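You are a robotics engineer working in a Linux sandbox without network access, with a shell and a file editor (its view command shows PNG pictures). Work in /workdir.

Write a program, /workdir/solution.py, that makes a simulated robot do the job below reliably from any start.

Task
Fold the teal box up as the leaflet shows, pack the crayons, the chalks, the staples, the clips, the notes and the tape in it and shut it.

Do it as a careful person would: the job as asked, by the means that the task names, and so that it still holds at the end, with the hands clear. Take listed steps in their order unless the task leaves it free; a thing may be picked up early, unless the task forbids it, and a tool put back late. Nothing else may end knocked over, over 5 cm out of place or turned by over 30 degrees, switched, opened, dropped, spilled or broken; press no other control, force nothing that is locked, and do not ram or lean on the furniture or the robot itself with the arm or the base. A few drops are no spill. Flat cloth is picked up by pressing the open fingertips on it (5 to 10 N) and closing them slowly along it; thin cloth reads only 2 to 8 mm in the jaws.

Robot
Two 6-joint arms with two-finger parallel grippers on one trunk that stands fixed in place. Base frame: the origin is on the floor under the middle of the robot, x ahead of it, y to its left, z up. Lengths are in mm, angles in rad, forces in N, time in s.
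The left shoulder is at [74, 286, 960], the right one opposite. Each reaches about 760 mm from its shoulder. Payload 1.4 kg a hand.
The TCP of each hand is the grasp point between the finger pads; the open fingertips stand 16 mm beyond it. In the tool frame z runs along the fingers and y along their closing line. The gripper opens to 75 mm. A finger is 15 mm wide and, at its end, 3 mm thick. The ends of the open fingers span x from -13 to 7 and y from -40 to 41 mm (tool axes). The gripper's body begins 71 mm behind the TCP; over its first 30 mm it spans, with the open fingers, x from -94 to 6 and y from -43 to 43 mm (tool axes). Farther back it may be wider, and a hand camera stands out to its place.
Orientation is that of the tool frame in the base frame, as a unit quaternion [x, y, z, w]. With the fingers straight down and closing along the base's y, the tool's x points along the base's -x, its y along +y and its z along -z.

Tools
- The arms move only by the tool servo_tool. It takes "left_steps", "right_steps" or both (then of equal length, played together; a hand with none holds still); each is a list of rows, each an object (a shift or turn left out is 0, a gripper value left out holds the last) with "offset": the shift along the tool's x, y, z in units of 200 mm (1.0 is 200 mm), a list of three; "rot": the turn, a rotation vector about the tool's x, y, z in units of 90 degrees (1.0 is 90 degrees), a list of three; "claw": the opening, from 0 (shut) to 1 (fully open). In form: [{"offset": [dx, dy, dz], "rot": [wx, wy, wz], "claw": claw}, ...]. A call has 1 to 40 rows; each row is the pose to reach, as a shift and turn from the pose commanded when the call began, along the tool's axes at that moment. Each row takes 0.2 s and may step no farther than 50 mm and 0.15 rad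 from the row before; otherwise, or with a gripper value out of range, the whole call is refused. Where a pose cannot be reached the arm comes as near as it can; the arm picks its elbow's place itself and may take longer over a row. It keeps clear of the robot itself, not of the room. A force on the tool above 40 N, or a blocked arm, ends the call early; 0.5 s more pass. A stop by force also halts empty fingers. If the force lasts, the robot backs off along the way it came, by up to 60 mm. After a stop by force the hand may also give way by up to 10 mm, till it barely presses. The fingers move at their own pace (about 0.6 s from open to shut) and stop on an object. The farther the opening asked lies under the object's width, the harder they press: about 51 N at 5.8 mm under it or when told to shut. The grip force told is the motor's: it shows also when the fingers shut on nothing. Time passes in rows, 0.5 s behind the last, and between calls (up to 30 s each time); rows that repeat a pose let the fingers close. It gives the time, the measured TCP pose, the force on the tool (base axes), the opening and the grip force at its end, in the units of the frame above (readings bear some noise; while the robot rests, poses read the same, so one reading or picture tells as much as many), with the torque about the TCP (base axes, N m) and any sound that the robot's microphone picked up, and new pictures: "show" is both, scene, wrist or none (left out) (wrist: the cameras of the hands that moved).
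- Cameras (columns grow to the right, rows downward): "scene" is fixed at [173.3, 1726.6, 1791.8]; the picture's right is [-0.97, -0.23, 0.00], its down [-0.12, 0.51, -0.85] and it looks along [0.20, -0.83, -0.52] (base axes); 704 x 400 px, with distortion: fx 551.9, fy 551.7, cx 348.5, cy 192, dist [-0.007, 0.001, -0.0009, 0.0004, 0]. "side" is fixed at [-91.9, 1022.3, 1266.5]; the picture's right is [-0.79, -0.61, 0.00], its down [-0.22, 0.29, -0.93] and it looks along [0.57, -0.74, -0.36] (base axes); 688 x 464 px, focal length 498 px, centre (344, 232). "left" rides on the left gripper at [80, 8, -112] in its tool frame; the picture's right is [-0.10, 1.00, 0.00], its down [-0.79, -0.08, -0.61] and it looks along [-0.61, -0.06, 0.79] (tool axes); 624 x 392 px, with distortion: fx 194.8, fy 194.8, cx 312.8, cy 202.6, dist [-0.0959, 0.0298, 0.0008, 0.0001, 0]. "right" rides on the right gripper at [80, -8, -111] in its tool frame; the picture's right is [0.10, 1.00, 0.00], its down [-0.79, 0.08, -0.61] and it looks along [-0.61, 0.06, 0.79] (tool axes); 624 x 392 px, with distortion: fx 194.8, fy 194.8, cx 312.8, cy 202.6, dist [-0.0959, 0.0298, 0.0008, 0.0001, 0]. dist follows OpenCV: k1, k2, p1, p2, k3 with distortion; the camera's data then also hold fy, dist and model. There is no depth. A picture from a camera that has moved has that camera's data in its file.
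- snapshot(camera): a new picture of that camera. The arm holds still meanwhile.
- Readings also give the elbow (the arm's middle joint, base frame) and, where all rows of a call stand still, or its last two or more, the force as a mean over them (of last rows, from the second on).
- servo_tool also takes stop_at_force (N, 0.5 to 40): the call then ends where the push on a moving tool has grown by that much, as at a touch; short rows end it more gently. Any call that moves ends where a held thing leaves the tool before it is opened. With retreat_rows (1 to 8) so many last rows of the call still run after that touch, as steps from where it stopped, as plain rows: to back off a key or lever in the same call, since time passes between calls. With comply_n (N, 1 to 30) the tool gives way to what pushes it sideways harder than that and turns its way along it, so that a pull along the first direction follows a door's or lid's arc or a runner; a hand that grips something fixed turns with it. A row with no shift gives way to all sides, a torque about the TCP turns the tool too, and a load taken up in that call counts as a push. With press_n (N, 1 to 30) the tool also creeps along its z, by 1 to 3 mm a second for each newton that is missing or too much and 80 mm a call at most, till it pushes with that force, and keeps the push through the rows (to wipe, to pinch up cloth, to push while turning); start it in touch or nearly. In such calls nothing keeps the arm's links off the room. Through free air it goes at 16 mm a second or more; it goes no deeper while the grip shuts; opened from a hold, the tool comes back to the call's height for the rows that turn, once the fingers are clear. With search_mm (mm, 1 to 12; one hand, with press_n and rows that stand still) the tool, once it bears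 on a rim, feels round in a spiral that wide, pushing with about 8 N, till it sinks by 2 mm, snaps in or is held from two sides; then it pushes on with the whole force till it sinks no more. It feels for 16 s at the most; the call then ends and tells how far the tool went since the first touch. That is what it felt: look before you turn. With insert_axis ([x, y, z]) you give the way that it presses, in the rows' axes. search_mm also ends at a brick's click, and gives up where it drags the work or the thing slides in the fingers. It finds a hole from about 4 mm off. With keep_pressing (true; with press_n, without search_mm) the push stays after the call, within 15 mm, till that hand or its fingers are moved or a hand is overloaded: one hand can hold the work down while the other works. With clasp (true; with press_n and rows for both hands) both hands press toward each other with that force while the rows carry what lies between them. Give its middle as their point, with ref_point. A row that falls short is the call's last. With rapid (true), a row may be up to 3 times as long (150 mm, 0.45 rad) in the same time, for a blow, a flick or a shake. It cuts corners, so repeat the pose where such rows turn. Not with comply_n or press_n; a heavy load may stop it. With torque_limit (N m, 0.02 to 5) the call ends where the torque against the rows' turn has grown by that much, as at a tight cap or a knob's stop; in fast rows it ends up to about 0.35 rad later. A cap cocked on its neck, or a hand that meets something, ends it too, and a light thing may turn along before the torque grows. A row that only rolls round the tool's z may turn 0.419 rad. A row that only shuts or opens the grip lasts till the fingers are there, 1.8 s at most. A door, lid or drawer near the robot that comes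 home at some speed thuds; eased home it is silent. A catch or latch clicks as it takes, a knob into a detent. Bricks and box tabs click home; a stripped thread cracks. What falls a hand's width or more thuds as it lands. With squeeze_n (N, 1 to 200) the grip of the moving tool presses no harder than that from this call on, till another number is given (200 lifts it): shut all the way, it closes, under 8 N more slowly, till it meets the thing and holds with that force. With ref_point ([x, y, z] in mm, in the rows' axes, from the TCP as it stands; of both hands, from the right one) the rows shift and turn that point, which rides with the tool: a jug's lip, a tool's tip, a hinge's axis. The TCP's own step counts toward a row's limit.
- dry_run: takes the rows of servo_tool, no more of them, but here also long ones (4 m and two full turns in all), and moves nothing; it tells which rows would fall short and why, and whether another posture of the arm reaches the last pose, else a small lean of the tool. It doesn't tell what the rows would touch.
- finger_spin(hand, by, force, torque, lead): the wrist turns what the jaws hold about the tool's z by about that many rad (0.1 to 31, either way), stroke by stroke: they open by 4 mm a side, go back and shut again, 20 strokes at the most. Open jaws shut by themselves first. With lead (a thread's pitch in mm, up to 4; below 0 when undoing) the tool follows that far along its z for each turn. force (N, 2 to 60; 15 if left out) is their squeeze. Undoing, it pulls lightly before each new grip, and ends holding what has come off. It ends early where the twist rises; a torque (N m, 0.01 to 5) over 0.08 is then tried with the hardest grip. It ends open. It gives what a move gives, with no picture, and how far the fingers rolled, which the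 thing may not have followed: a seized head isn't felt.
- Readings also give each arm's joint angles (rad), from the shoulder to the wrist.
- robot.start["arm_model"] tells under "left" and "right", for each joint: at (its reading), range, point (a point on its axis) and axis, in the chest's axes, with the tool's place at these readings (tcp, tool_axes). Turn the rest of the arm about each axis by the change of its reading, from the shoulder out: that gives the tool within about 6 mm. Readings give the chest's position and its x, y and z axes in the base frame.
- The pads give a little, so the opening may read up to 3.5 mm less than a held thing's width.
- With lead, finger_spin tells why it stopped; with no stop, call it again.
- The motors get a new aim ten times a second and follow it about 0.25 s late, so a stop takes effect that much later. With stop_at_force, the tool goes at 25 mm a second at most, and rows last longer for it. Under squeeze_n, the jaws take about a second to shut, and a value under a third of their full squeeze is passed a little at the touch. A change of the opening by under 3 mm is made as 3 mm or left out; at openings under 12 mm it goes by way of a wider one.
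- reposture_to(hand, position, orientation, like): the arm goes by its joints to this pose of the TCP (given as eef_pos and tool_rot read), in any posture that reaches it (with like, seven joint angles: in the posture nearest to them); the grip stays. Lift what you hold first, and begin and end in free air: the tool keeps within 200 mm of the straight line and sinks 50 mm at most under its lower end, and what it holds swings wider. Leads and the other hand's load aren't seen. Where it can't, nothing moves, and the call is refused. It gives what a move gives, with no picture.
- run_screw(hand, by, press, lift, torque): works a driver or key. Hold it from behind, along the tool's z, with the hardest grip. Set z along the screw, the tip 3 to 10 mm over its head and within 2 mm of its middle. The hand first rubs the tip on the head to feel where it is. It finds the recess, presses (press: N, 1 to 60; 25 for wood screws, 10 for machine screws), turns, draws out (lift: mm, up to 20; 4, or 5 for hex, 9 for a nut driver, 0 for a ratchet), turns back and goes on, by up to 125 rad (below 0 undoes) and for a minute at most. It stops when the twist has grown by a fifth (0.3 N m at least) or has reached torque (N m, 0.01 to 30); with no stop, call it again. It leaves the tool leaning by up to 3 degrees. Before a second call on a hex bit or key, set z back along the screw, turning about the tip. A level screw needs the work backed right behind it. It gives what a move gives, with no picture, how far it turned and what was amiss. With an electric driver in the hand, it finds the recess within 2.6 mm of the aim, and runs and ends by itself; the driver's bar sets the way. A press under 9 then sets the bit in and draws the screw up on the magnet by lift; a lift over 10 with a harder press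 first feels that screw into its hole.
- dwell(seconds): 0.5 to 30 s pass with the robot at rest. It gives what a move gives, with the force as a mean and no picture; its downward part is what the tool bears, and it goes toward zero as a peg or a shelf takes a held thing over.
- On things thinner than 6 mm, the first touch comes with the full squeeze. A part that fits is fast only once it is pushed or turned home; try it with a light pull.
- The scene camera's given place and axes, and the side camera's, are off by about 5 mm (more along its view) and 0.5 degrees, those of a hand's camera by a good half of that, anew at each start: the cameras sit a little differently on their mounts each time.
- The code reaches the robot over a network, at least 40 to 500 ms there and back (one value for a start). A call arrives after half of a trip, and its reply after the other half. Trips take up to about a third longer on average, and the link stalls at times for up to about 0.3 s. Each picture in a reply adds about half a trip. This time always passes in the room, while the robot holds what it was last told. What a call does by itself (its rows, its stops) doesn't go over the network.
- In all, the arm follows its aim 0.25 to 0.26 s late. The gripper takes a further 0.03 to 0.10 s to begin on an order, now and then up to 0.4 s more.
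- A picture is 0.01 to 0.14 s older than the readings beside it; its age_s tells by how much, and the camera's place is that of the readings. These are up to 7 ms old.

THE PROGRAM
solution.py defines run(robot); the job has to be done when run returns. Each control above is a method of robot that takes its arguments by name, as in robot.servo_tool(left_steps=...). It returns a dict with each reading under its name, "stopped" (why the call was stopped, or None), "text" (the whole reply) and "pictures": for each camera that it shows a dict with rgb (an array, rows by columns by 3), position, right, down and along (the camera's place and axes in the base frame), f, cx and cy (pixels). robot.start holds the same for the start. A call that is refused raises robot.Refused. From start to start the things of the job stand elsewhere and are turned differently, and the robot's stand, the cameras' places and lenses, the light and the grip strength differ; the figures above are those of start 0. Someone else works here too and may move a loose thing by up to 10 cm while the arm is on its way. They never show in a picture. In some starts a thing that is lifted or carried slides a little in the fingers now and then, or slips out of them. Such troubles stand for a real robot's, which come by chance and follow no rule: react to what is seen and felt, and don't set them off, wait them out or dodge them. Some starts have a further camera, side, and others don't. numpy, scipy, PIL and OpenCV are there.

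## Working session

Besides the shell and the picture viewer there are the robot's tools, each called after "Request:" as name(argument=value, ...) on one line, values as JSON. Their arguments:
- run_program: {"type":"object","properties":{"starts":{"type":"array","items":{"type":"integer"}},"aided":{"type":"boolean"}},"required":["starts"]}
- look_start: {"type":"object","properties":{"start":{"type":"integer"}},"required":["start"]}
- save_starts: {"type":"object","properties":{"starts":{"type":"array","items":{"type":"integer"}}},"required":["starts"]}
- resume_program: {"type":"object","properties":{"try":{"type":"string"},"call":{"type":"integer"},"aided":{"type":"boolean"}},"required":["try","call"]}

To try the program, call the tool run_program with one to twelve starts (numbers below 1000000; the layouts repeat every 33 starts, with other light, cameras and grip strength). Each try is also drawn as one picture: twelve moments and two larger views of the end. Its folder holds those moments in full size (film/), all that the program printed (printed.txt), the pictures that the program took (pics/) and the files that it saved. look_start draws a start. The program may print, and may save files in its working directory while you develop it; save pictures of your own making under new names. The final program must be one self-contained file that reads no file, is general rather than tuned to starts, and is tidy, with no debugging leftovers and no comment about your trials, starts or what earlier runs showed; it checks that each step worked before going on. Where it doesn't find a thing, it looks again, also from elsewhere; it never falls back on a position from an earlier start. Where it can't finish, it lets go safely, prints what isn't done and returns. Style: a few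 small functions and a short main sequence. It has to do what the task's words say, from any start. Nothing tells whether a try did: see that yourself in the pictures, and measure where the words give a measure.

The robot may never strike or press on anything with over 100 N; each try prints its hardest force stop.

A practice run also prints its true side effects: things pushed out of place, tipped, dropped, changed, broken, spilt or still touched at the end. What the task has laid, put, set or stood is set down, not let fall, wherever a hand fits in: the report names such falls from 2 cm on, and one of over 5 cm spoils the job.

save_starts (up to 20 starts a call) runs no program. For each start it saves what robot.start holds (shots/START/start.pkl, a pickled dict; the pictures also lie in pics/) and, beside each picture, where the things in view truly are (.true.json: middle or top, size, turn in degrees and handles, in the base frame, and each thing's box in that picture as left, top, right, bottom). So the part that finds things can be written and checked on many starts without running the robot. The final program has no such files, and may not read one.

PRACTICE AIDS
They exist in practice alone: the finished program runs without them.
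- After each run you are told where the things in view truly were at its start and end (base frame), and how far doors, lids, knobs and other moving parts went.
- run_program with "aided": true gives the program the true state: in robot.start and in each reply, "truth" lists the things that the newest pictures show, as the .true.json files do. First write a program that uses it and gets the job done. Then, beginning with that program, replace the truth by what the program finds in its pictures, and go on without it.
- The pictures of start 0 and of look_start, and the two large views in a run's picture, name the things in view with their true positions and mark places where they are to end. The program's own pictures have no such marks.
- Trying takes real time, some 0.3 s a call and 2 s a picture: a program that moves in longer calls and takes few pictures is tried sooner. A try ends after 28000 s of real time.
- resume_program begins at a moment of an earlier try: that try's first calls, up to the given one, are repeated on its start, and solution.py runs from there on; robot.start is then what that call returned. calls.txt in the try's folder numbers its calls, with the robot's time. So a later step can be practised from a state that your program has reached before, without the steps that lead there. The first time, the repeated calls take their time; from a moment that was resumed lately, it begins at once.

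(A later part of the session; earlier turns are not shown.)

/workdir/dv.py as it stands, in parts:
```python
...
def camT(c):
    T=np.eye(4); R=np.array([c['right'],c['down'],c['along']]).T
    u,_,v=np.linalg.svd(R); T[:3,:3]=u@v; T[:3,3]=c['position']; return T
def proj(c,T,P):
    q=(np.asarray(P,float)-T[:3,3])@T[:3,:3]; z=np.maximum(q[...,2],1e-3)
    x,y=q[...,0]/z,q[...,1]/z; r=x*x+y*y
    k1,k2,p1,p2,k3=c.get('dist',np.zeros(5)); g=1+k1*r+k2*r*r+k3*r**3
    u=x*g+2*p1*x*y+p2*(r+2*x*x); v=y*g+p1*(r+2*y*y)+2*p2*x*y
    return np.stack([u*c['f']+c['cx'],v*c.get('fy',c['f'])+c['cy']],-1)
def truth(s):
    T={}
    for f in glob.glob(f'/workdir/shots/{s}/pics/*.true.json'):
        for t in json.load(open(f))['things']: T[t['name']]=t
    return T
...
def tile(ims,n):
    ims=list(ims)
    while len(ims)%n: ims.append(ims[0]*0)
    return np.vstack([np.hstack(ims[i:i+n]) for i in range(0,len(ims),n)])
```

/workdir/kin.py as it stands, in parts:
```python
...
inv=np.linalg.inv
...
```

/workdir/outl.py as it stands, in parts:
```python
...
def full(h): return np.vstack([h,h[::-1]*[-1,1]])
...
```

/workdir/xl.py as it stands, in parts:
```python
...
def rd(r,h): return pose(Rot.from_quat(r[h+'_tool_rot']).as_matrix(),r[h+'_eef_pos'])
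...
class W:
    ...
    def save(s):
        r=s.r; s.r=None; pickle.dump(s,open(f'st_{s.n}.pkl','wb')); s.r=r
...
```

View /workdir/v/a.png

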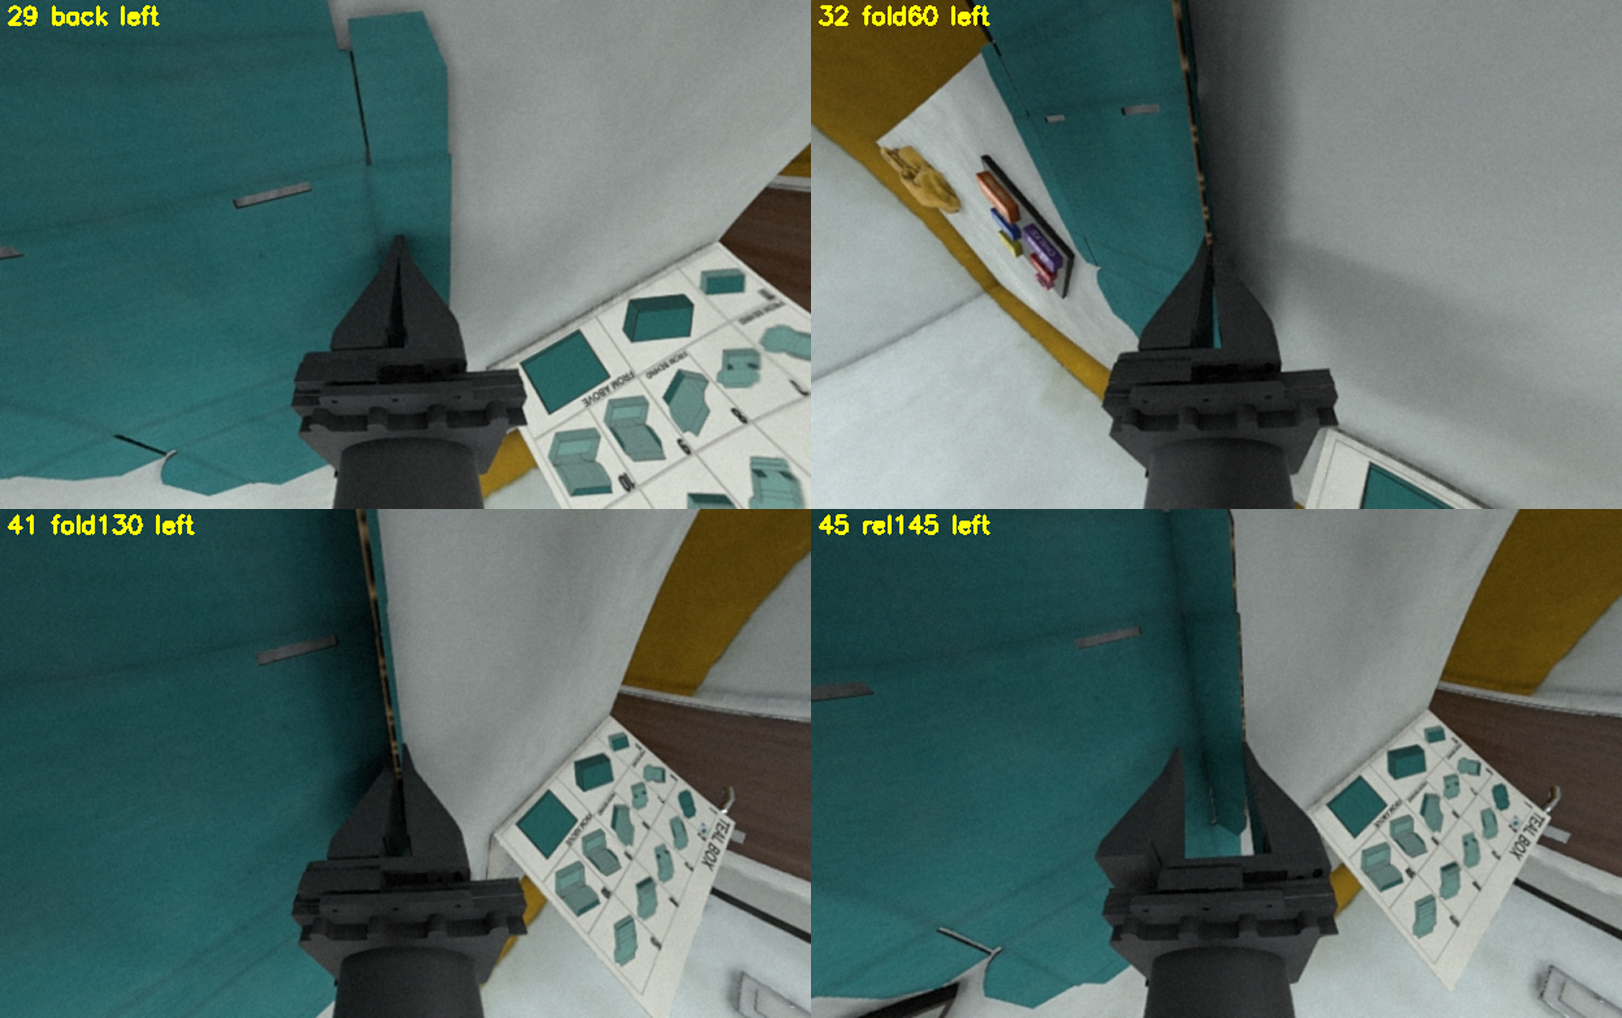

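```bash
cd /workdir; cat > t1.py <<'E'
from xl import *
import dv
X={h:[] for h in ('left','right')}; ims=[]
for s in range(40):
    st=pickle.load(open(f'shots/{s}/start.pkl','rb'))
    for h in X:
        c=st['pictures'][h]; M=inv(rd(st,h))@dv.camT(c); X[h].append(np.r_[M[:3,3],M[:3,2]*100,c['f'],c['cx'],c['cy'],c['dist'][:2]*100,st[h+'_opening'],c['rgb'].shape[:2]])
        if s in (0,7,15):
            im=cv2.resize(c['rgb'][150:300,220:410],None,fx=3,fy=3,interpolation=cv2.INTER_CUBIC); im=np.clip(im*1.6,0,255).astype(np.uint8)
            for p in [(x,y*g,z) for g in (1,-1) for x,y,z in ((4,37.5,16),(-7,37.5,16),(4,40.5,16),(6,37.5,-60),(6,57.5,-60))]:
                u=(dv.proj(c,M,p)-[220,150]+.5)*3-.5; cv2.circle(im,tuple(np.int32(u.round())),2,(255,0,0),-1)
            ims.append(im)
for h in X: print(h,np.mean(X[h],0),np.std(X[h],0),sep='\n')
print(c.keys())
dv.save('v/a.png',dv.tile(ims[0::2]+ims[1::2],3))
E
python3 t1.py
```

```text
left
[  80.1    7.7 -111.1  -60.9   -5.9   79.1  194.8  312.8  202.6   -9.6    3.    75.   392.   624. ]
[1.1 0.8 0.2 0.1 0.1 0.1 0.  0.  0.  0.  0.  0.1 0.  0. ]
right
[  80.    -7.9 -111.3  -60.9    6.    79.1  194.8  312.8  202.6   -9.6    3.    75.   392.   624. ]
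[0.2 0.2 0.2 0.1 0.1 0.1 0.  0.  0.  0.  0.  0.1 0.  0. ]
dict_keys(['position', 'right', 'down', 'along', 'f', 'cx', 'cy', 'fy', 'dist', 'model', 'age_s', 'rgb'])
```

View /workdir/v/a.png

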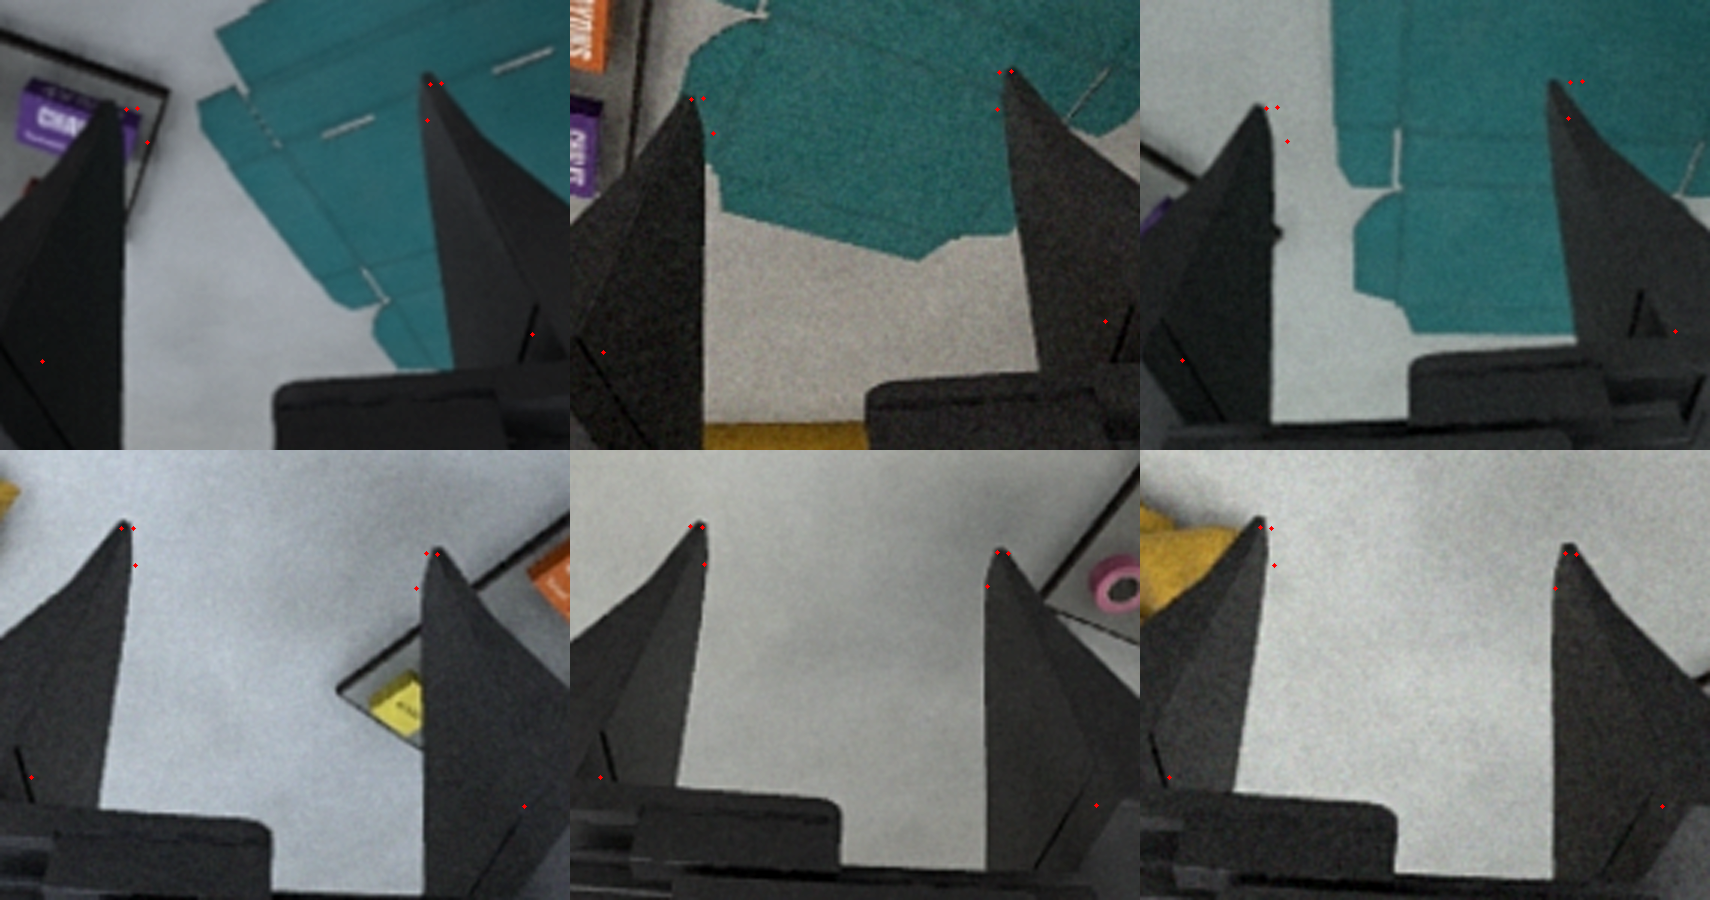

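```bash
cd /workdir; cat > t1.py <<'E'
from xl import *
import dv
from scipy.ndimage import map_coordinates, gaussian_filter
P=[]
for s in range(40):
    st=pickle.load(open(f'shots/{s}/start.pkl','rb'))
    for h in ('left','right'):
        c=st['pictures'][h]; M=inv(rd(st,h))@dv.camT(c); P.append([c,M,gaussian_filter(c['rgb'].max(2).astype(float),.7),np.zeros(3),h])
# polyline: pad far edge -> tip -> outer edge
def line(x): return np.array([(x[0],37.5,-12),(x[1],37.5,14),(x[2],37.5,16.),(x[2],x[3],16),(5,x[4],2),(5,x[5],-14)])
x=np.array([-22,-7,4,40,45,54.])
def samp(x):
    L=line(x); t=np.linspace(.15,.85,6); o=[];d=[]
    for g in (1,-1):
        for i in range(5):
            for k in (t if i!=2 else [.5]): o.append((L[i]+(L[i+1]-L[i])*k)*[1,g,1]); d.append((L[i+1]-L[i])*[1,g,1]*g)
    d=np.array(d); return np.array(o),d/np.linalg.norm(d,axis=1)[:,None]
def meas(c,M,G,t,w):
    p,d=samp(x); u=dv.proj(c,M,p-t); tt=dv.proj(c,M,p-t+d)-u; tt/=np.linalg.norm(tt,axis=1)[:,None]; m=np.c_[tt[:,1],-tt[:,0]]
    s=np.arange(-w-2,w+2.01,.25); uv=u[:,None]+m[:,None]*s[None,:,None]; v=map_coordinates(G,[uv[...,1],uv[...,0]],order=1)
    g=v[:,12:-4]-v[:,4:-12]; k=g.argmax(1); r=np.arange(len(k)); kk=np.clip(k[:,None]+np.arange(-4,5),0,g.shape[1]-1); ww=np.maximum(g[r[:,None],kk],0)**2+1e-9
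    return g.max(1)>12,u+m*((s[8:-8][kk]*ww).sum(1)/ww.sum(1))[:,None],m
for w in (10,8,5,3,3,2,2,2):
    Ms=[]
    for e in P:
        c,M,G,t,h=e; g,q,m=meas(c,M,G,t,w); Ms.append((g,q,m)); p=samp(x)[0]
        r=least_squares(lambda t:np.r_[((dv.proj(c,M,p-t)-q)*m).sum(1)[g],t/8],t,loss='cauchy',f_scale=w/4); e[3]=r.x; e[5:]=[np.median(abs(r.fun)),g.sum()]; e[:]=e[:5] if w!=2 or 1 else e
    mt=np.median([e[3] for e in P],0)
    for e in P: e[3]=e[3]-mt
    r=least_squares(lambda x:np.concatenate([((dv.proj(e[0],e[1],samp(x)[0]-e[3])-q)*m).sum(1)[g] for e,(g,q,m) in zip(P,Ms)]),x,loss='cauchy',f_scale=.5); x=r.x
    print(w,mt,x,np.median(abs(r.fun)).round(2))
T=np.array([e[3] for e in P]); print(T.std(0),T[0::2].mean(0),T[1::2].mean(0),np.abs(T).max(0),T[30:32])
ims=[]
for c,M,G,t,h in [P[i] for i in (0,14,30,1,15,31)]:
    im=cv2.resize(c['rgb'][160:240,230:400],None,fx=3,fy=3,interpolation=cv2.INTER_CUBIC); im=np.clip(im*1.6,0,255).astype(np.uint8)
    for p in samp(x)[0]: cv2.circle(im,tuple(np.int32(((dv.proj(c,M,p-t)-[230,160]+.5)*3-.5).round())),1,(255,0,0),-1)
    ims.append(im)
dv.save('v/a.png',dv.tile(ims,3))
E
python3 t1.py
```

```text
10 [1.8 0.4 0. ] [-26.8  -6.9   5.4  40.6  42.3  45.2] 0.56
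8 [-0.7  0.2 -0.2] [-26.8  -7.    5.3  40.5  43.2  46.2] 0.31
5 [0.  0.3 0.1] [-26.9  -6.9   5.2  40.5  43.1  46.2] 0.32
3 [-0.   0.3  0.1] [-27.   -6.9   5.2  40.6  43.1  46.2] 0.3
3 [-0.   0.3  0.1] [-27.   -6.8   5.2  40.6  43.1  46.2] 0.3
2 [-0.   0.3  0.1] [-27.1  -6.8   5.2  40.6  43.1  46.2] 0.29
2 [-0.   0.3  0.1] [-27.1  -6.7   5.1  40.6  43.1  46.2] 0.29
2 [-0.   0.3  0.1] [-27.1  -6.8   5.2  40.6  43.1  46.2] 0.3
[2.6 2.  3.1] [-0.6  0.6 -0.2] [-0.2 -0.4  0.2] [ 8.4  5.7 11.2] [[ 3.2  4.8 -5.1]
 [-1.5  1.  -1. ]]
```

View /workdir/v/a.png

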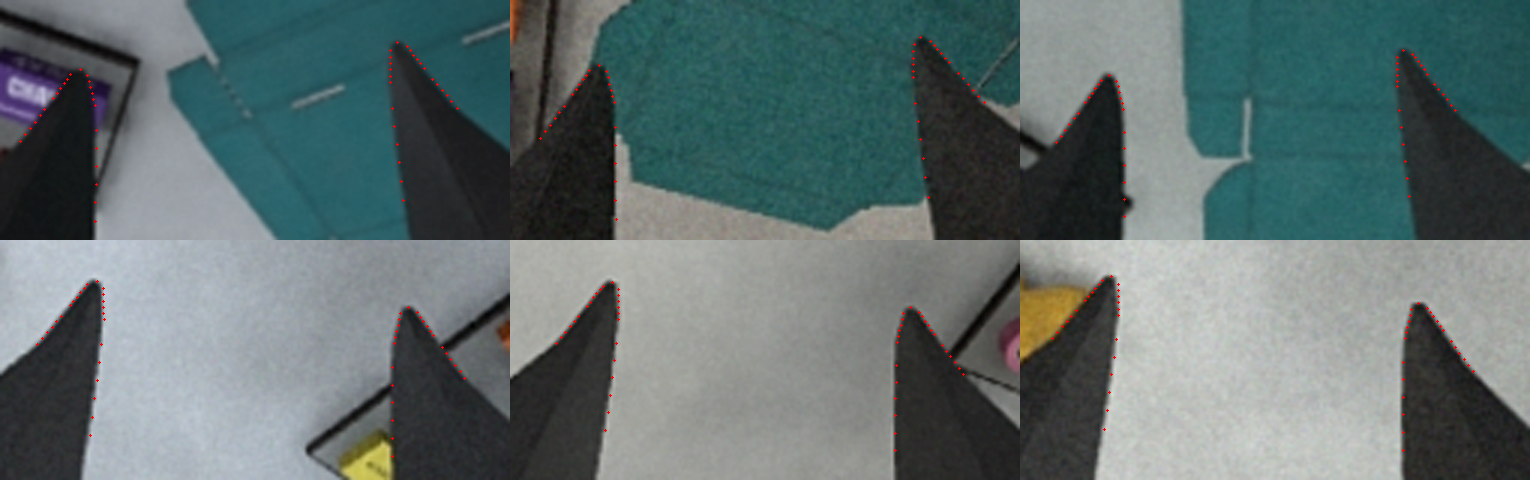

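```bash
mkdir -p /workdir/src; cd /workdir/src; cat > a_geom.py <<'E'
"""Fold a mailer box up from its flat blank, pack six things in it and shut it.

Lengths are in mm, forces in N and angles in degrees (joints in rad).  The box frame lies on the table under the
middle of the box's floor, with y toward the lid.  The hands' cameras measure the box before and after each step.
"""
import itertools

import cv2
import numpy as np
from numpy.linalg import inv, norm
from scipy.ndimage import map_coordinates
from scipy.optimize import least_squares, minimize
from scipy.spatial.transform import Rotation

X, Y, Z = np.eye(3)
TABLE = 740.0


class Failed(Exception):
    """A step did not work, even when tried again."""


# ---------------------------------------------------------------- geometry

def rot(vector):
    return cv2.Rodrigues(np.asarray(vector, float))[0]


def rotvec(matrix):
    return Rotation.from_matrix(matrix).as_rotvec()


def pose(matrix=np.eye(3), point=(0, 0, 0)):
    result = np.eye(4)
    result[:3, :3], result[:3, 3] = matrix, point
    return result


def shift(x, y, z):
    return pose(point=(x, y, z))


def turn(axis, angle, about=(0, 0, 0)):
    matrix = rot(np.multiply(axis, np.radians(angle)))
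    return pose(matrix, about - matrix @ about)


def apply(frame, points):
    return np.asarray(points, float) @ frame[:3, :3].T + frame[:3, 3]


def blend(a, b, part):
    return pose(a[:3, :3] @ rot(rotvec(a[:3, :3].T @ b[:3, :3]) * part), a[:3, 3] + (b[:3, 3] - a[:3, 3]) * part)


def apart(a, b):
    """The distance and the angle between two poses."""
    return norm(a[:3, 3] - b[:3, 3]), np.degrees(norm(rotvec(a[:3, :3].T @ b[:3, :3])))


def on_table(x, y, yaw):
    return shift(x, y, TABLE) @ turn(Z, yaw)


def heading(vector):
    return np.degrees(np.arctan2(vector[1], vector[0]))


def place_of(frame):
    return np.array([frame[0, 3], frame[1, 3], heading(frame[:, 0])])


def wrap(angle):
    return (angle + 180) % 360 - 180


def cos_sin(angle):
    return np.cos(np.radians(angle)), np.sin(np.radians(angle))


def unit(vectors):
    return vectors / np.maximum(norm(vectors, axis=-1, keepdims=True), 1e-9)
E
cat > b_view.py <<'E'
# ---------------------------------------------------------------- pictures

class View:
    """A picture with its lens and its camera's pose."""

    def __init__(self, picture):
        axes = np.array([picture['right'], picture['down'], picture['along']], float).T
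        self.pose = pose(Rotation.from_matrix(axes).as_matrix(), picture['position'])
        self.focal = np.array([picture['f'], picture.get('fy', picture['f'])])
        self.centre = np.array([picture['cx'], picture['cy']])
        self.dist = np.array(picture.get('dist', np.zeros(5)), float)
        self.rgb = cv2.GaussianBlur(np.asarray(picture['rgb'], np.float32), (0, 0), 0.8)
        red, green, blue = cv2.split(self.rgb)
        self.tint = green - red
        self.purity = self.tint / (green + red + 8)
        self.teal = (self.purity > 0.22) & (blue > 0.65 * green) & (blue < 1.45 * green)
        self.clear = np.ones(self.teal.shape, np.uint8)

    def project(self, points):
        """Pixels of points given in the camera's frame."""
        flat = np.clip(points[..., :2] / np.maximum(points[..., 2:], 1e-3), -3, 3)
        x, y = flat[..., 0], flat[..., 1]
        k1, k2, p1, p2, k3 = self.dist
        r = x * x + y * y
        gain = 1 + r * (k1 + r * (k2 + r * k3))
        bent = [x * gain + 2 * p1 * x * y + p2 * (r + 2 * x * x), y * gain + 2 * p2 * x * y + p1 * (r + 2 * y * y)]
        return np.stack(bent, -1) * self.focal + self.centre

    def rays(self, pixels):
        flat = ((np.asarray(pixels, float) - self.centre) / self.focal).reshape(-1, 1, 2)
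        flat = cv2.undistortPointsIter(flat, np.eye(3), self.dist, None, None, (cv2.TERM_CRITERIA_COUNT, 12, 0))[:, 0]
        return np.c_[flat, np.ones(len(flat))]

    def on_plane(self, pixels, height):
        """Where the pixels' rays meet a level plane."""
        rays = self.rays(pixels) @ self.pose[:3, :3].T
        return self.pose[:3, 3] + rays * ((height - self.pose[2, 3]) / np.minimum(rays[:, 2:], -1e-3))

    def outline(self, points, along, outward):
        """Pixels of outline points and the outward normals there."""
        pixels = self.project(points)
        normals = unit(self.project(points + along) - pixels)[:, ::-1] * [1, -1]
        return pixels, normals * np.sign(((self.project(points + outward) - pixels) * normals).sum(1))[:, None]


def sample(image, pixels, order=1):
    return map_coordinates(image, [pixels[..., 1], pixels[..., 0]], order=order, output=np.float32)


def find_edges(image, pixels, normals, reach, gate=None):
    """Seek along each normal where the image falls most steeply; give that pixel and the fall."""
    steps = np.arange(-reach - 1, reach + 1.01, 0.5)
    spots = pixels[:, None] + normals[:, None] * steps[:, None]
    fall = sample(image, spots - normals[:, None]) - sample(image, spots + normals[:, None])
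    allowed = 1 if gate is None else gate(spots - 2 * normals[:, None], spots + 2 * normals[:, None])
    best = (fall * allowed * (1 - 0.5 * (steps / reach) ** 2))[:, 2:-2].argmax(1) + 2
    rows = np.arange(len(pixels))
    near = best[:, None] + np.arange(-2, 3)
    weights = np.maximum(fall[rows[:, None], near], 0) ** 3 + 1e-9
    offsets = (steps[near] * weights).sum(1) / weights.sum(1)
    return pixels + normals * offsets[:, None], (fall * allowed)[rows, best]


def settle(misses, start, slack, scale):
    """Robust least squares on pixel misses, each unknown held near zero within its slack; gives its spread too."""
    x = np.array(start, float)
    for _ in range(3):
        miss = misses(x)
        slopes = np.array([(misses(x + 0.01 * step) - miss) / 0.01 for step in np.eye(len(x))])
        weighted = slopes / (1 + (miss / scale) ** 2) / (2 * scale) ** 2
        spread = inv(weighted @ slopes.T + np.diag(slack ** -2.0))
        x = x - spread @ (weighted @ miss + x / slack ** 2)
    return x, np.sqrt(np.diag(spread))
E
cat > c_box.py <<'E'
# ---------------------------------------------------------------- the box and how it is seen

CARD = 3.0


def mirrored(half):
    return half + [(-x, y) for x, y in reversed(half)]


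def blank():
    """The panels: name -> parent, outward direction, distance of the hinge, outline."""
    panels = {
        'floor': (None, Y, 0, mirrored([(106.5, -74), (106.5, 74)])),
        'front wall': ('floor', -Y, 74, mirrored([(106.5, -119.1), (106.5, -74)])),
        'wall top': ('front wall', -Y, 119.1, mirrored([(103.9, -125.9), (103.9, -119.1)])),
        'inner wall': ('wall top', -Y, 125.9, mirrored(
            [(42, -169), (42, -172), (77, -172), (77, -169), (101.3, -169), (103.7, -125.9)])),
        'back wall': ('floor', Y, 74, mirrored([(106.5, 74), (106.5, 118.8)])),
        'lid': ('back wall', Y, 118.8, mirrored([(102.3, 118.8), (102.3, 257)])),
        'tuck': ('lid', Y, 257, mirrored([(97.8, 257), (85.4, 294.1)]))}
    right = {
        'side': ('floor', X, 106.5, [(106.5, -70.7), (152, -70.7), (152, 70.7), (106.5, 70.7)]),
        'front ear': ('side', -Y, 70.7, [(109.5, -70.7), (109.5, -129.4), (140, -129.4), (150, -109.7), (150, -70.7)]),
        'back ear': ('side', Y, 70.7, [(150, 70.7), (150, 103.6), (140, 123.3), (109.5, 123.3), (109.5, 70.7)]),
        'wing': ('lid', X, 102.3, [(102.3, 126), (112, 130.5), (121, 137), (130.5, 149.5), (139.2, 166.8),
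                                   (139.2, 236), (102.3, 251.2)])}
    for side, sign in (('right ', 1), ('left ', -1)):
        for name, (parent, outward, hinge, outline) in right.items():
            panels[side + name] = (side + parent if parent == 'side' else parent, outward * [sign, 1, 1], hinge,
                                   [(sign * x, y) for x, y in outline[::sign]])
    return panels


PANELS = blank()
NAMES = list(PANELS)
SLOTS = [[(x, -70), (x, -65), (x + 36.5, -65), (x + 36.5, -70)] for x in (-77.5, 41)]


def panel_map():
    """Which panel lies where in the flat blank, in cells of a quarter millimetre."""
    cells = np.full((2000, 1300), 255, np.uint8)
    for index, outline in [*enumerate(panel[3] for panel in PANELS.values()), *((255, slot) for slot in SLOTS)]:
        cv2.fillPoly(cells, [np.int32((np.add(outline, [162, 190]) * 4).round())], index)
    return cells


def rim_points():
    """Points along the panels' rims in the flat blank: their panels, places and directions."""
    found = []
    for index, outline in [*enumerate(panel[3] for panel in PANELS.values()), *((0, slot) for slot in SLOTS)]:
        corners = np.c_[outline, np.full(len(outline), CARD / 2)]
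        for a, b in zip(corners, np.roll(corners, -1, 0)):
            count = int(norm(b - a) / 5) if norm(b - a) > 9 else 0
            found += [(index, a + (b - a) * (k + 0.5) / count, unit(b - a)) for k in range(count)]
    return map(np.array, zip(*found))


PANEL_MAP = panel_map()
RIM_PANEL, RIM_POINT, RIM_ALONG = rim_points()


def panel_frames(angles):
    """For each panel, the pose that takes it from the flat blank to its place in the box frame."""
    frames = {None: np.eye(4)}
    for name, (parent, outward, hinge, _) in PANELS.items():
        axis = [outward[1], -outward[0], 0]
        frames[name] = frames[parent] @ turn(axis, angles[name], outward * hinge + Z * CARD / 2)
    return np.array([frames[name] for name in NAMES])


def carried(frames, points, weight=1):
    return np.einsum('nij,nj->ni', frames[:, :3, :3], points) + weight * frames[:, :3, 3]


def cast(frames, rays):
    """For rays from the frames' origin: the depth at which each meets the card, and whether on a teal face."""
    depth, teal = np.full(len(rays), np.inf), np.zeros(len(rays), bool)
    for index, back in enumerate(inv(frames)):
        eye, local = back[:3, 3], rays @ back[:3, :3].T
        for layer, level in enumerate(np.linspace(0, CARD, 3)[::-1 if eye[2] > CARD / 2 else 1]):
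            reach = (level - eye[2]) / (local[:, 2] + 1e-9)
            cells = np.clip((eye[:2] + local[:, :2] * reach[:, None] + [162, 190]) * 4 + 0.5, 0, [1299, 1999])
            hit = (PANEL_MAP[cells[:, 1].astype(int), cells[:, 0].astype(int)] == index) & (reach > 0) & (reach < depth)
            depth[hit], teal[hit] = reach[hit], layer == 0 and abs(eye[2] - CARD / 2) > CARD / 2
    return depth, teal


def visible_rim(view, frames):
    """The rim points where a teal face should be seen to end: panels, places in the blank, pixels, normals."""
    facing = np.sign(inv(frames)[:, 2, 3] - CARD / 2)[RIM_PANEL]
    flat, own = RIM_POINT + np.outer(facing, Z) * CARD / 2, frames[RIM_PANEL]
    points = carried(own, flat)
    pixels, normals = view.outline(points, carried(own, RIM_ALONG, 0), carried(own, np.cross(RIM_ALONG, Z), 0))
    depth, inside = cast(frames, view.rays(pixels - 1.5 * normals))
    outside = cast(frames, view.rays(pixels + normals))[1]
    good = inside & ~outside & (abs(depth - points[:, 2]) < 10) & (points[:, 2] > 30)
    good &= sample(view.clear, pixels, 0) > 0
    return RIM_PANEL[good], flat[good], pixels[good], normals[good]


def fit_box(view, frame, angles, loose, reaches, pivot, tilt=1.5):
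    """Fit the box's pose and its loose angles (name -> slack) to the teal edges.

    Gives the pose, the angles, the spreads of the unknowns and the share of the expected edges that was found.
    """
    def state(x):
        moved = frame @ shift(*(pivot + x[3:6])) @ pose(rot(np.radians(x[:3]))) @ shift(*-pivot)
        return moved, {**angles, **{name: angles[name] + change for name, change in zip(loose, x[6:])}}

    def frames_of(x):
        moved, bent = state(x)
        return inv(view.pose) @ moved @ panel_frames(bent)

    def gate(inner, outer):
        purity = sample(view.purity, inner)
        return ((purity > 0.22) & (sample(view.purity, outer) < 0.7 * purity)
                & (sample(view.clear, outer, 0) > 0))

    slack = np.r_[tilt, tilt, 10, 30, 30, 5 * tilt, list(loose.values())]
    x, spread, share = 0 * slack, slack, 0
    for reach in reaches:
        panels, flat, pixels, normals = visible_rim(view, frames_of(x))
        edges, fall = find_edges(view.tint, pixels, normals, reach, gate)
        good = fall > 4
        if good.sum() < 25:
            return frame, angles, slack, 0

        def misses(x):
            return ((view.project(carried(frames_of(x)[panels], flat)) - edges) * normals).sum(1)[good]

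        x, spread = settle(misses, x, slack, reach / 4)
        share = (abs(misses(x)) < 1.2).sum() / len(good)
    return *state(x), spread, share


def teal_match(view, frame, angles, pixels, rays):
    """How well the card, folded like this, explains which of the pixels are teal."""
    expected = cast(inv(view.pose) @ frame @ panel_frames(angles), rays)[1]
    return np.where(view.teal[pixels[:, 1], pixels[:, 0]], 1, -1)[expected].sum()


def search_box(views, angles, places):
    """The place on the table (x, y, yaw), at or near one of those given, where the card covers most teal."""
    rows, columns = np.mgrid[20:2000:56, 20:1300:56].reshape(2, -1)
    owner = PANEL_MAP[rows, columns]
    flat = np.c_[columns / 4 - 162, rows / 4 - 190, 0 * rows + CARD / 2][owner < 255]
    points = carried(panel_frames(angles)[owner[owner < 255]], flat)
    maps = [cv2.GaussianBlur(np.float32(view.teal * 1.3 - 0.3) * view.clear, (0, 0), 2) for view in views]

    def cover(place):
        return sum(sample(image, view.project(apply(inv(view.pose) @ on_table(*place), points))).mean()
                   for view, image in zip(views, maps)) / len(views)

    tries = [minimize(lambda place: -cover(place), start, method='Nelder-Mead',
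                      options={'initial_simplex': start + np.vstack([np.zeros(3), np.diag([20, 20, 10])]),
                               'xatol': 0.5, 'fatol': 1})
             for start in np.array(sorted(places, key=cover)[-6:], float)]
    best = min(tries, key=lambda result: result.fun)
    return best.x, -best.fun
E
cd ..; cat > mk.py <<'E'
import glob
open('/workdir/sol.py','w').write('\n\n'.join(open(f).read() for f in sorted(glob.glob('/workdir/src/[a-z]_*.py'))))
E
python3 mk.py
cat > dbg.py <<'E'
from sol import *
import sol
np.set_printoptions(precision=1,suppress=True,linewidth=200)
def overlay(v,frame,angles,sc=1.5,text=''):
    im=np.ascontiguousarray(cv2.resize(np.clip(v.rgb*1.5*(.7+.3*v.clear[...,None]),0,255).astype(np.uint8),None,fx=sc,fy=sc,interpolation=cv2.INTER_CUBIC)[:,:,::-1])
    for u in visible_rim(v,inv(v.pose)@frame@panel_frames(angles))[2]: cv2.circle(im,tuple(np.int32(((u+.5)*sc-.5)*8)),8,(0,0,255),-1,cv2.LINE_AA,3)
    cv2.putText(im,text,(5,20),0,.7,(0,255,255),2); return im
E
cat > t1.py <<'E'
from dbg import *
import dv,pickle,time
A={n:0 for n in NAMES}; ims=[]
for s in range(0,40):
    st=pickle.load(open(f'shots/{s}/start.pkl','rb')); b=dv.truth(s)['teal box']; t=time.time()
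    V={k:View(p) for k,p in st['pictures'].items()}
    for k in ('left','right'): cv2.fillPoly(V[k].clear,[np.int32([(250,170),(370,170),(440,270),(440,392),(180,392),(180,270)])],0)
    pl,c=search_box(list(V.values()),A,itertools.product(range(250,600,50),range(-100,450,50),range(0,360,20)))
    t1=time.time(); o=[]
    for k in ('scene','left'):
        F,_,sp,sh=fit_box(V[k],on_table(*pl),A,{},(24,16,8,4,2) if k=='left' else (8,4,2),np.zeros(3),4 if k=='left' else .5); e=place_of(F)-np.r_[b['centre'][:2],b['yaw']]; e[2]=wrap(e[2]); o+=[k,e,round(sh,2)]
    e=pl-np.r_[b['centre'][:2],b['yaw']]; e[2]=wrap(e[2])
    print(s,e,round(c,2),*o,round(t1-t,1),round(time.time()-t1,1))
E
python3 t1.py
```

```text
0 [-4.13 -1.77 -0.81] 0.59 scene [-20.71  -7.04  -0.07] 0.85 left [-8.39 28.28  1.46] 0.85 1.9 0.3
1 [-2.73 -1.43 -0.79] 0.63 scene [-12.29  -1.07   0.86] 0.93 left [-8.05 -4.05 -1.41] 0.83 1.7 0.3
2 [1.2  0.06 0.59] 0.76 scene [-1.36 -0.73 -0.12] 0.87 left [ 5.59 -2.55 -1.33] 0.83 1.7 0.3
3 [  2.36 -12.07  -1.93] 0.6 scene [14.71  3.12 -0.34] 0.92 left [-7.3   8.35 -0.83] 0.76 1.7 0.3
4 [ 1.48 -0.07 -1.71] 0.86 scene [-4.04 -3.92 -0.53] 0.92 left [ 1.52 -1.97 -2.51] 0.89 1.7 0.3
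5 [ 3.28 -6.38  1.49] 0.74 scene [-7.21 -5.46  0.09] 0.91 left [ -0.05 -12.8    0.17] 0.77 1.7 0.3
6 [-2.35  5.49  1.23] 0.66 scene [ 3.31  2.5  -0.09] 0.86 left [  1.42 -18.19  -1.57] 0.81 1.7 0.3
7 [  7.34 -13.77  -3.64] 0.64 scene [ 13.06 -31.14  -0.03] 0.78 left [-18.56   8.81  -5.77] 0.79 1.7 0.3
8 [-1.68 -4.52  0.86] 0.66 scene [4.76 6.   0.02] 0.79 left [  4.66 -12.34   1.24] 0.72 1.7 0.3
9 [ 7.65 -5.52  3.79] 0.56 scene [-3.11 13.52  0.58] 0.82 left [ 2.39 -4.62  2.93] 0.91 1.7 0.3
10 [-2.12 -4.97  0.65] 0.65 scene [  6.63 -10.54  -0.18] 0.83 left [-17.1    4.2    2.94] 0.75 1.7 0.3
11 [10.53 -6.09 -3.14] 0.67 scene [13.43  5.12 -0.15] 0.94 left [13.23 -2.32 -4.18] 0.81 1.7 0.3
12 [ 0.4  -6.45 -1.06] 0.56 scene [7.24 4.63 0.48] 0.79 left [  4.24 -11.7   -2.44] 0.72 1.8 0.3
13 [ 6.08 -9.36  0.27] 0.62 scene [  6.94 -12.61   0.57] 0.85 left [-11.33   4.54   1.75] 0.76 1.6 0.3
14 [ 4.24 -3.86 -0.09] 0.6 scene [ 2.73 -9.44  0.9 ] 0.82 left [-0.41 14.29 -0.43] 0.84 1.7 0.3
15 [ -0.17 -12.34   1.39] 0.64 scene [ 6.95  0.94 -0.28] 0.92 left [  6.56 -19.25  -0.32] 0.83 1.6 0.3
16 [  0.19 -13.4    0.72] 0.75 scene [  1.21 -15.01  -0.53] 0.87 left [-7.36 -5.11  1.4 ] 0.75 1.7 0.3
17 [ 1.65 -0.63  0.24] 0.74 scene [ 3.98  2.5  -0.44] 0.92 left [ 27.91 -25.86  -4.73] 0.84 1.7 0.3
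18 [ 2.39 -1.61  1.07] 0.67 scene [9.44 2.98 0.31] 0.95 left [-24.58  -5.65   4.13] 0.81 1.7 0.3
19 [ 6.46 -7.54  1.88] 0.7 scene [13.51 -2.74  0.57] 0.9 left [  5.9  -13.86  -1.85] 0.77 1.7 0.3
20 [-1.22 -5.84  1.89] 0.54 scene [8.65 4.4  0.52] 0.7 left [ -2.61 -11.94   2.82] 0.82 1.7 0.3
21 [12.42  3.7   0.15] 0.7 scene [15.05 -1.9   0.13] 0.83 left [ 0.31 50.6   6.41] 0.86 1.7 0.3
22 [  7.87 -23.25   0.69] 0.64 scene [ 12.86 -21.     0.15] 0.84 left [ -6.51 -10.51   2.2 ] 0.82 1.7 0.3
23 [-3.12  0.77 -0.42] 0.7 scene [-10.77  -7.93  -0.37] 0.92 left [ 1.06  6.39 -2.84] 0.85 1.7 0.3
24 [ 4.94 -8.7  -0.57] 0.69 scene [ 7.3   3.1  -0.12] 0.96 left [3.47 1.6  0.08] 0.68 1.7 0.3
25 [ 0.46 -4.47 -0.56] 0.69 scene [ 5.84 -6.3  -0.3 ] 0.88 left [-19.32  10.82   2.96] 0.78 1.7 0.3
26 [15.15 -2.82  0.29] 0.67 scene [ 4.86 -0.45  0.14] 0.76 left [-7.72  1.26  2.06] 0.79 1.7 0.3
27 [ 7.37 -7.11  0.58] 0.7 scene [-0.71 -5.2  -0.03] 0.74 left [ -1.04 -15.93   0.  ] 0.74 1.7 0.3
28 [ 3.27 -7.01 -1.05] 0.6 scene [-8.7   3.47  0.49] 0.74 left [ 23.4  -13.93  -4.06] 0.9 1.7 0.3
29 [ 5.08 -8.01 -0.02] 0.75 scene [-3.07 -3.33 -0.56] 0.84 left [ 7.16 -9.13 -0.19] 0.88 1.7 0.3
30 [-9.13 -5.48  0.98] 0.63 scene [-0.95 -0.62  0.01] 0.95 left [-7.61 -1.42  5.47] 0.83 1.7 0.3
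31 [-3.85 -8.34  0.37] 0.68 scene [-4.27 -6.82 -0.14] 0.95 left [  1.34 -25.77  -2.27] 0.87 1.7 0.3
32 [ 2.66 -2.99  0.06] 0.65 scene [-4.71 -6.32 -0.04] 0.92 left [-23.28   5.28   2.23] 0.82 1.7 0.3
33 [ 4.81 -8.72 -0.29] 0.63 scene [-3.98 -8.58 -0.38] 0.96 left [-3.84 33.41  1.7 ] 0.85 1.7 0.3
34 [-1.06  2.86 -1.12] 0.77 scene [-2.04 16.12  0.18] 0.86 left [-8.71 -0.42 -1.58] 0.87 1.7 0.3
35 [3.05 1.98 0.09] 0.72 scene [ 3.05  0.5  -0.35] 0.91 left [ 2.11  0.16 -1.74] 0.88 1.8 0.3
36 [-0.82 -1.77 -0.01] 0.7 scene [  4.95 -12.02  -0.46] 0.89 left [-7.39  6.78 -0.7 ] 0.78 1.7 0.3
37 [ 5.56 -1.3  -1.4 ] 0.75 scene [ 0.18 -3.45  0.05] 0.91 left [ 7.38 -3.56 -2.39] 0.87 1.7 0.3
38 [-7.51  1.01  1.06] 0.64 scene [-12.64  -0.13  -0.03] 0.91 left [ 1.83 -6.44  0.61] 0.77 1.8 0.3
39 [-3.85 11.75  1.11] 0.62 scene [-9.1   5.59  0.09] 0.77 left [ -0.57 -16.94  -1.67] 0.88 1.7 0.3
```

```bash
cd /workdir; cat lay.py; python3 lay.py; python3 - <<'E'
import dv
for s in (0,15):
    T=dv.truth(s); print([ (k,v.get('centre'),v.get('size'),v.get('yaw')) for k,v in T.items() if not k.startswith('teal box ')])
E
```

```text
from dv import *
from xl import H
import outl
ims=[]
for s in range(33):
    T=truth(s); st=pickle.load(open(f'shots/{s}/start.pkl','rb'))
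    c=st['pictures']['left']; c={k:(np.array(v) if isinstance(v,list) else v) for k,v in c.items()}
    sc=.26
    im=np.zeros((int(900*sc),int(1200*sc),3),np.uint8)+40
    P=lambda p:np.int32(np.c_[600-np.asarray(p)[:,1],900-np.asarray(p)[:,0]]*sc)
    def poly(t,pts,col):
        B=boxT(*t['centre'][:2],t['yaw']); cv2.fillPoly(im,[P(pts@B[:2,:2].T+B[:2,3])],col)
    poly(T['teal box'],outl.full(H),(20,140,140))
    poly(T['teal box'],np.array([(-106,-74),(106,-74),(106,74),(-106,74.)]),(20,180,180))
    for k,t in T.items():
        if 'size' in t and 'centre' in t and not k.startswith('teal') and ('board' in k or 'leaf' in k):
            poly(t,np.array([(-1,-1),(1,-1),(1,1),(-1,1)])*np.array(t['size'][:2])/2,(120,120,120))
    for k,t in T.items():
        if 'size' in t and 'centre' in t and not k.startswith('teal') and not('board' in k or 'leaf' in k):
            poly(t,np.array([(-1,-1),(1,-1),(1,1),(-1,1)])*np.array(t['size'][:2])/2,(220,120,60))
    for y in (300,-300):
        cv2.circle(im,tuple(P([[60,y]])[0].tolist()),4,(255,255,255),-1); cv2.circle(im,tuple(P([[60,y]])[0].tolist()),int(450*sc),(255,255,255),1)
    b=T['teal box']; cv2.putText(im,f"{s} {b['centre'][0]:.0f},{b['centre'][1]:.0f} {b['yaw']:.0f}",(3,12),0,.45,(255,255,0),1)
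    im[:,-1]=0; im[-1]=0
    ims.append(im)
save('v/a.png',tile(ims,6))
[('teal box', [463.0, 122.0, 741.0], [213.0, 148.0, 3.0], -69.0), ('crayons', [338.0, -229.0, 761.0], [75.0, 48.0, 18.0], 61.0), ('chalks', [392.0, -133.0, 761.0], [75.0, 44.0, 18.0], 61.0), ('staples', [415.0, -272.0, 760.0], [62.0, 34.0, 17.0], 61.0), ('clips', [469.0, -176.0, 761.0], [56.0, 38.0, 18.0], 61.0), ('notes', [491.0, -315.0, 761.0], [50.0, 50.0, 18.0], 61.0), ('tape', [546.0, -219.0, 761.0], [44.0, 42.0, 18.0], 61.0), ('order board', [442.0, -224.0, 746.0], [210.0, 260.0, 12.0], 61.0)]
[('teal box', [409.0, 184.0, 741.0], [213.0, 148.0, 3.0], -99.0), ('crayons', [448.0, -168.0, 761.0], [75.0, 48.0, 18.0], 40.0), ('chalks', [532.0, -97.0, 761.0], [75.0, 44.0, 18.0], 40.0), ('staples', [504.0, -235.0, 760.0], [62.0, 34.0, 17.0], 40.0), ('clips', [589.0, -165.0, 761.0], [56.0, 38.0, 18.0], 40.0), ('notes', [561.0, -303.0, 761.0], [50.0, 50.0, 18.0], 40.0), ('tape', [645.0, -232.0, 761.0], [44.0, 42.0, 18.0], 40.0)]
```

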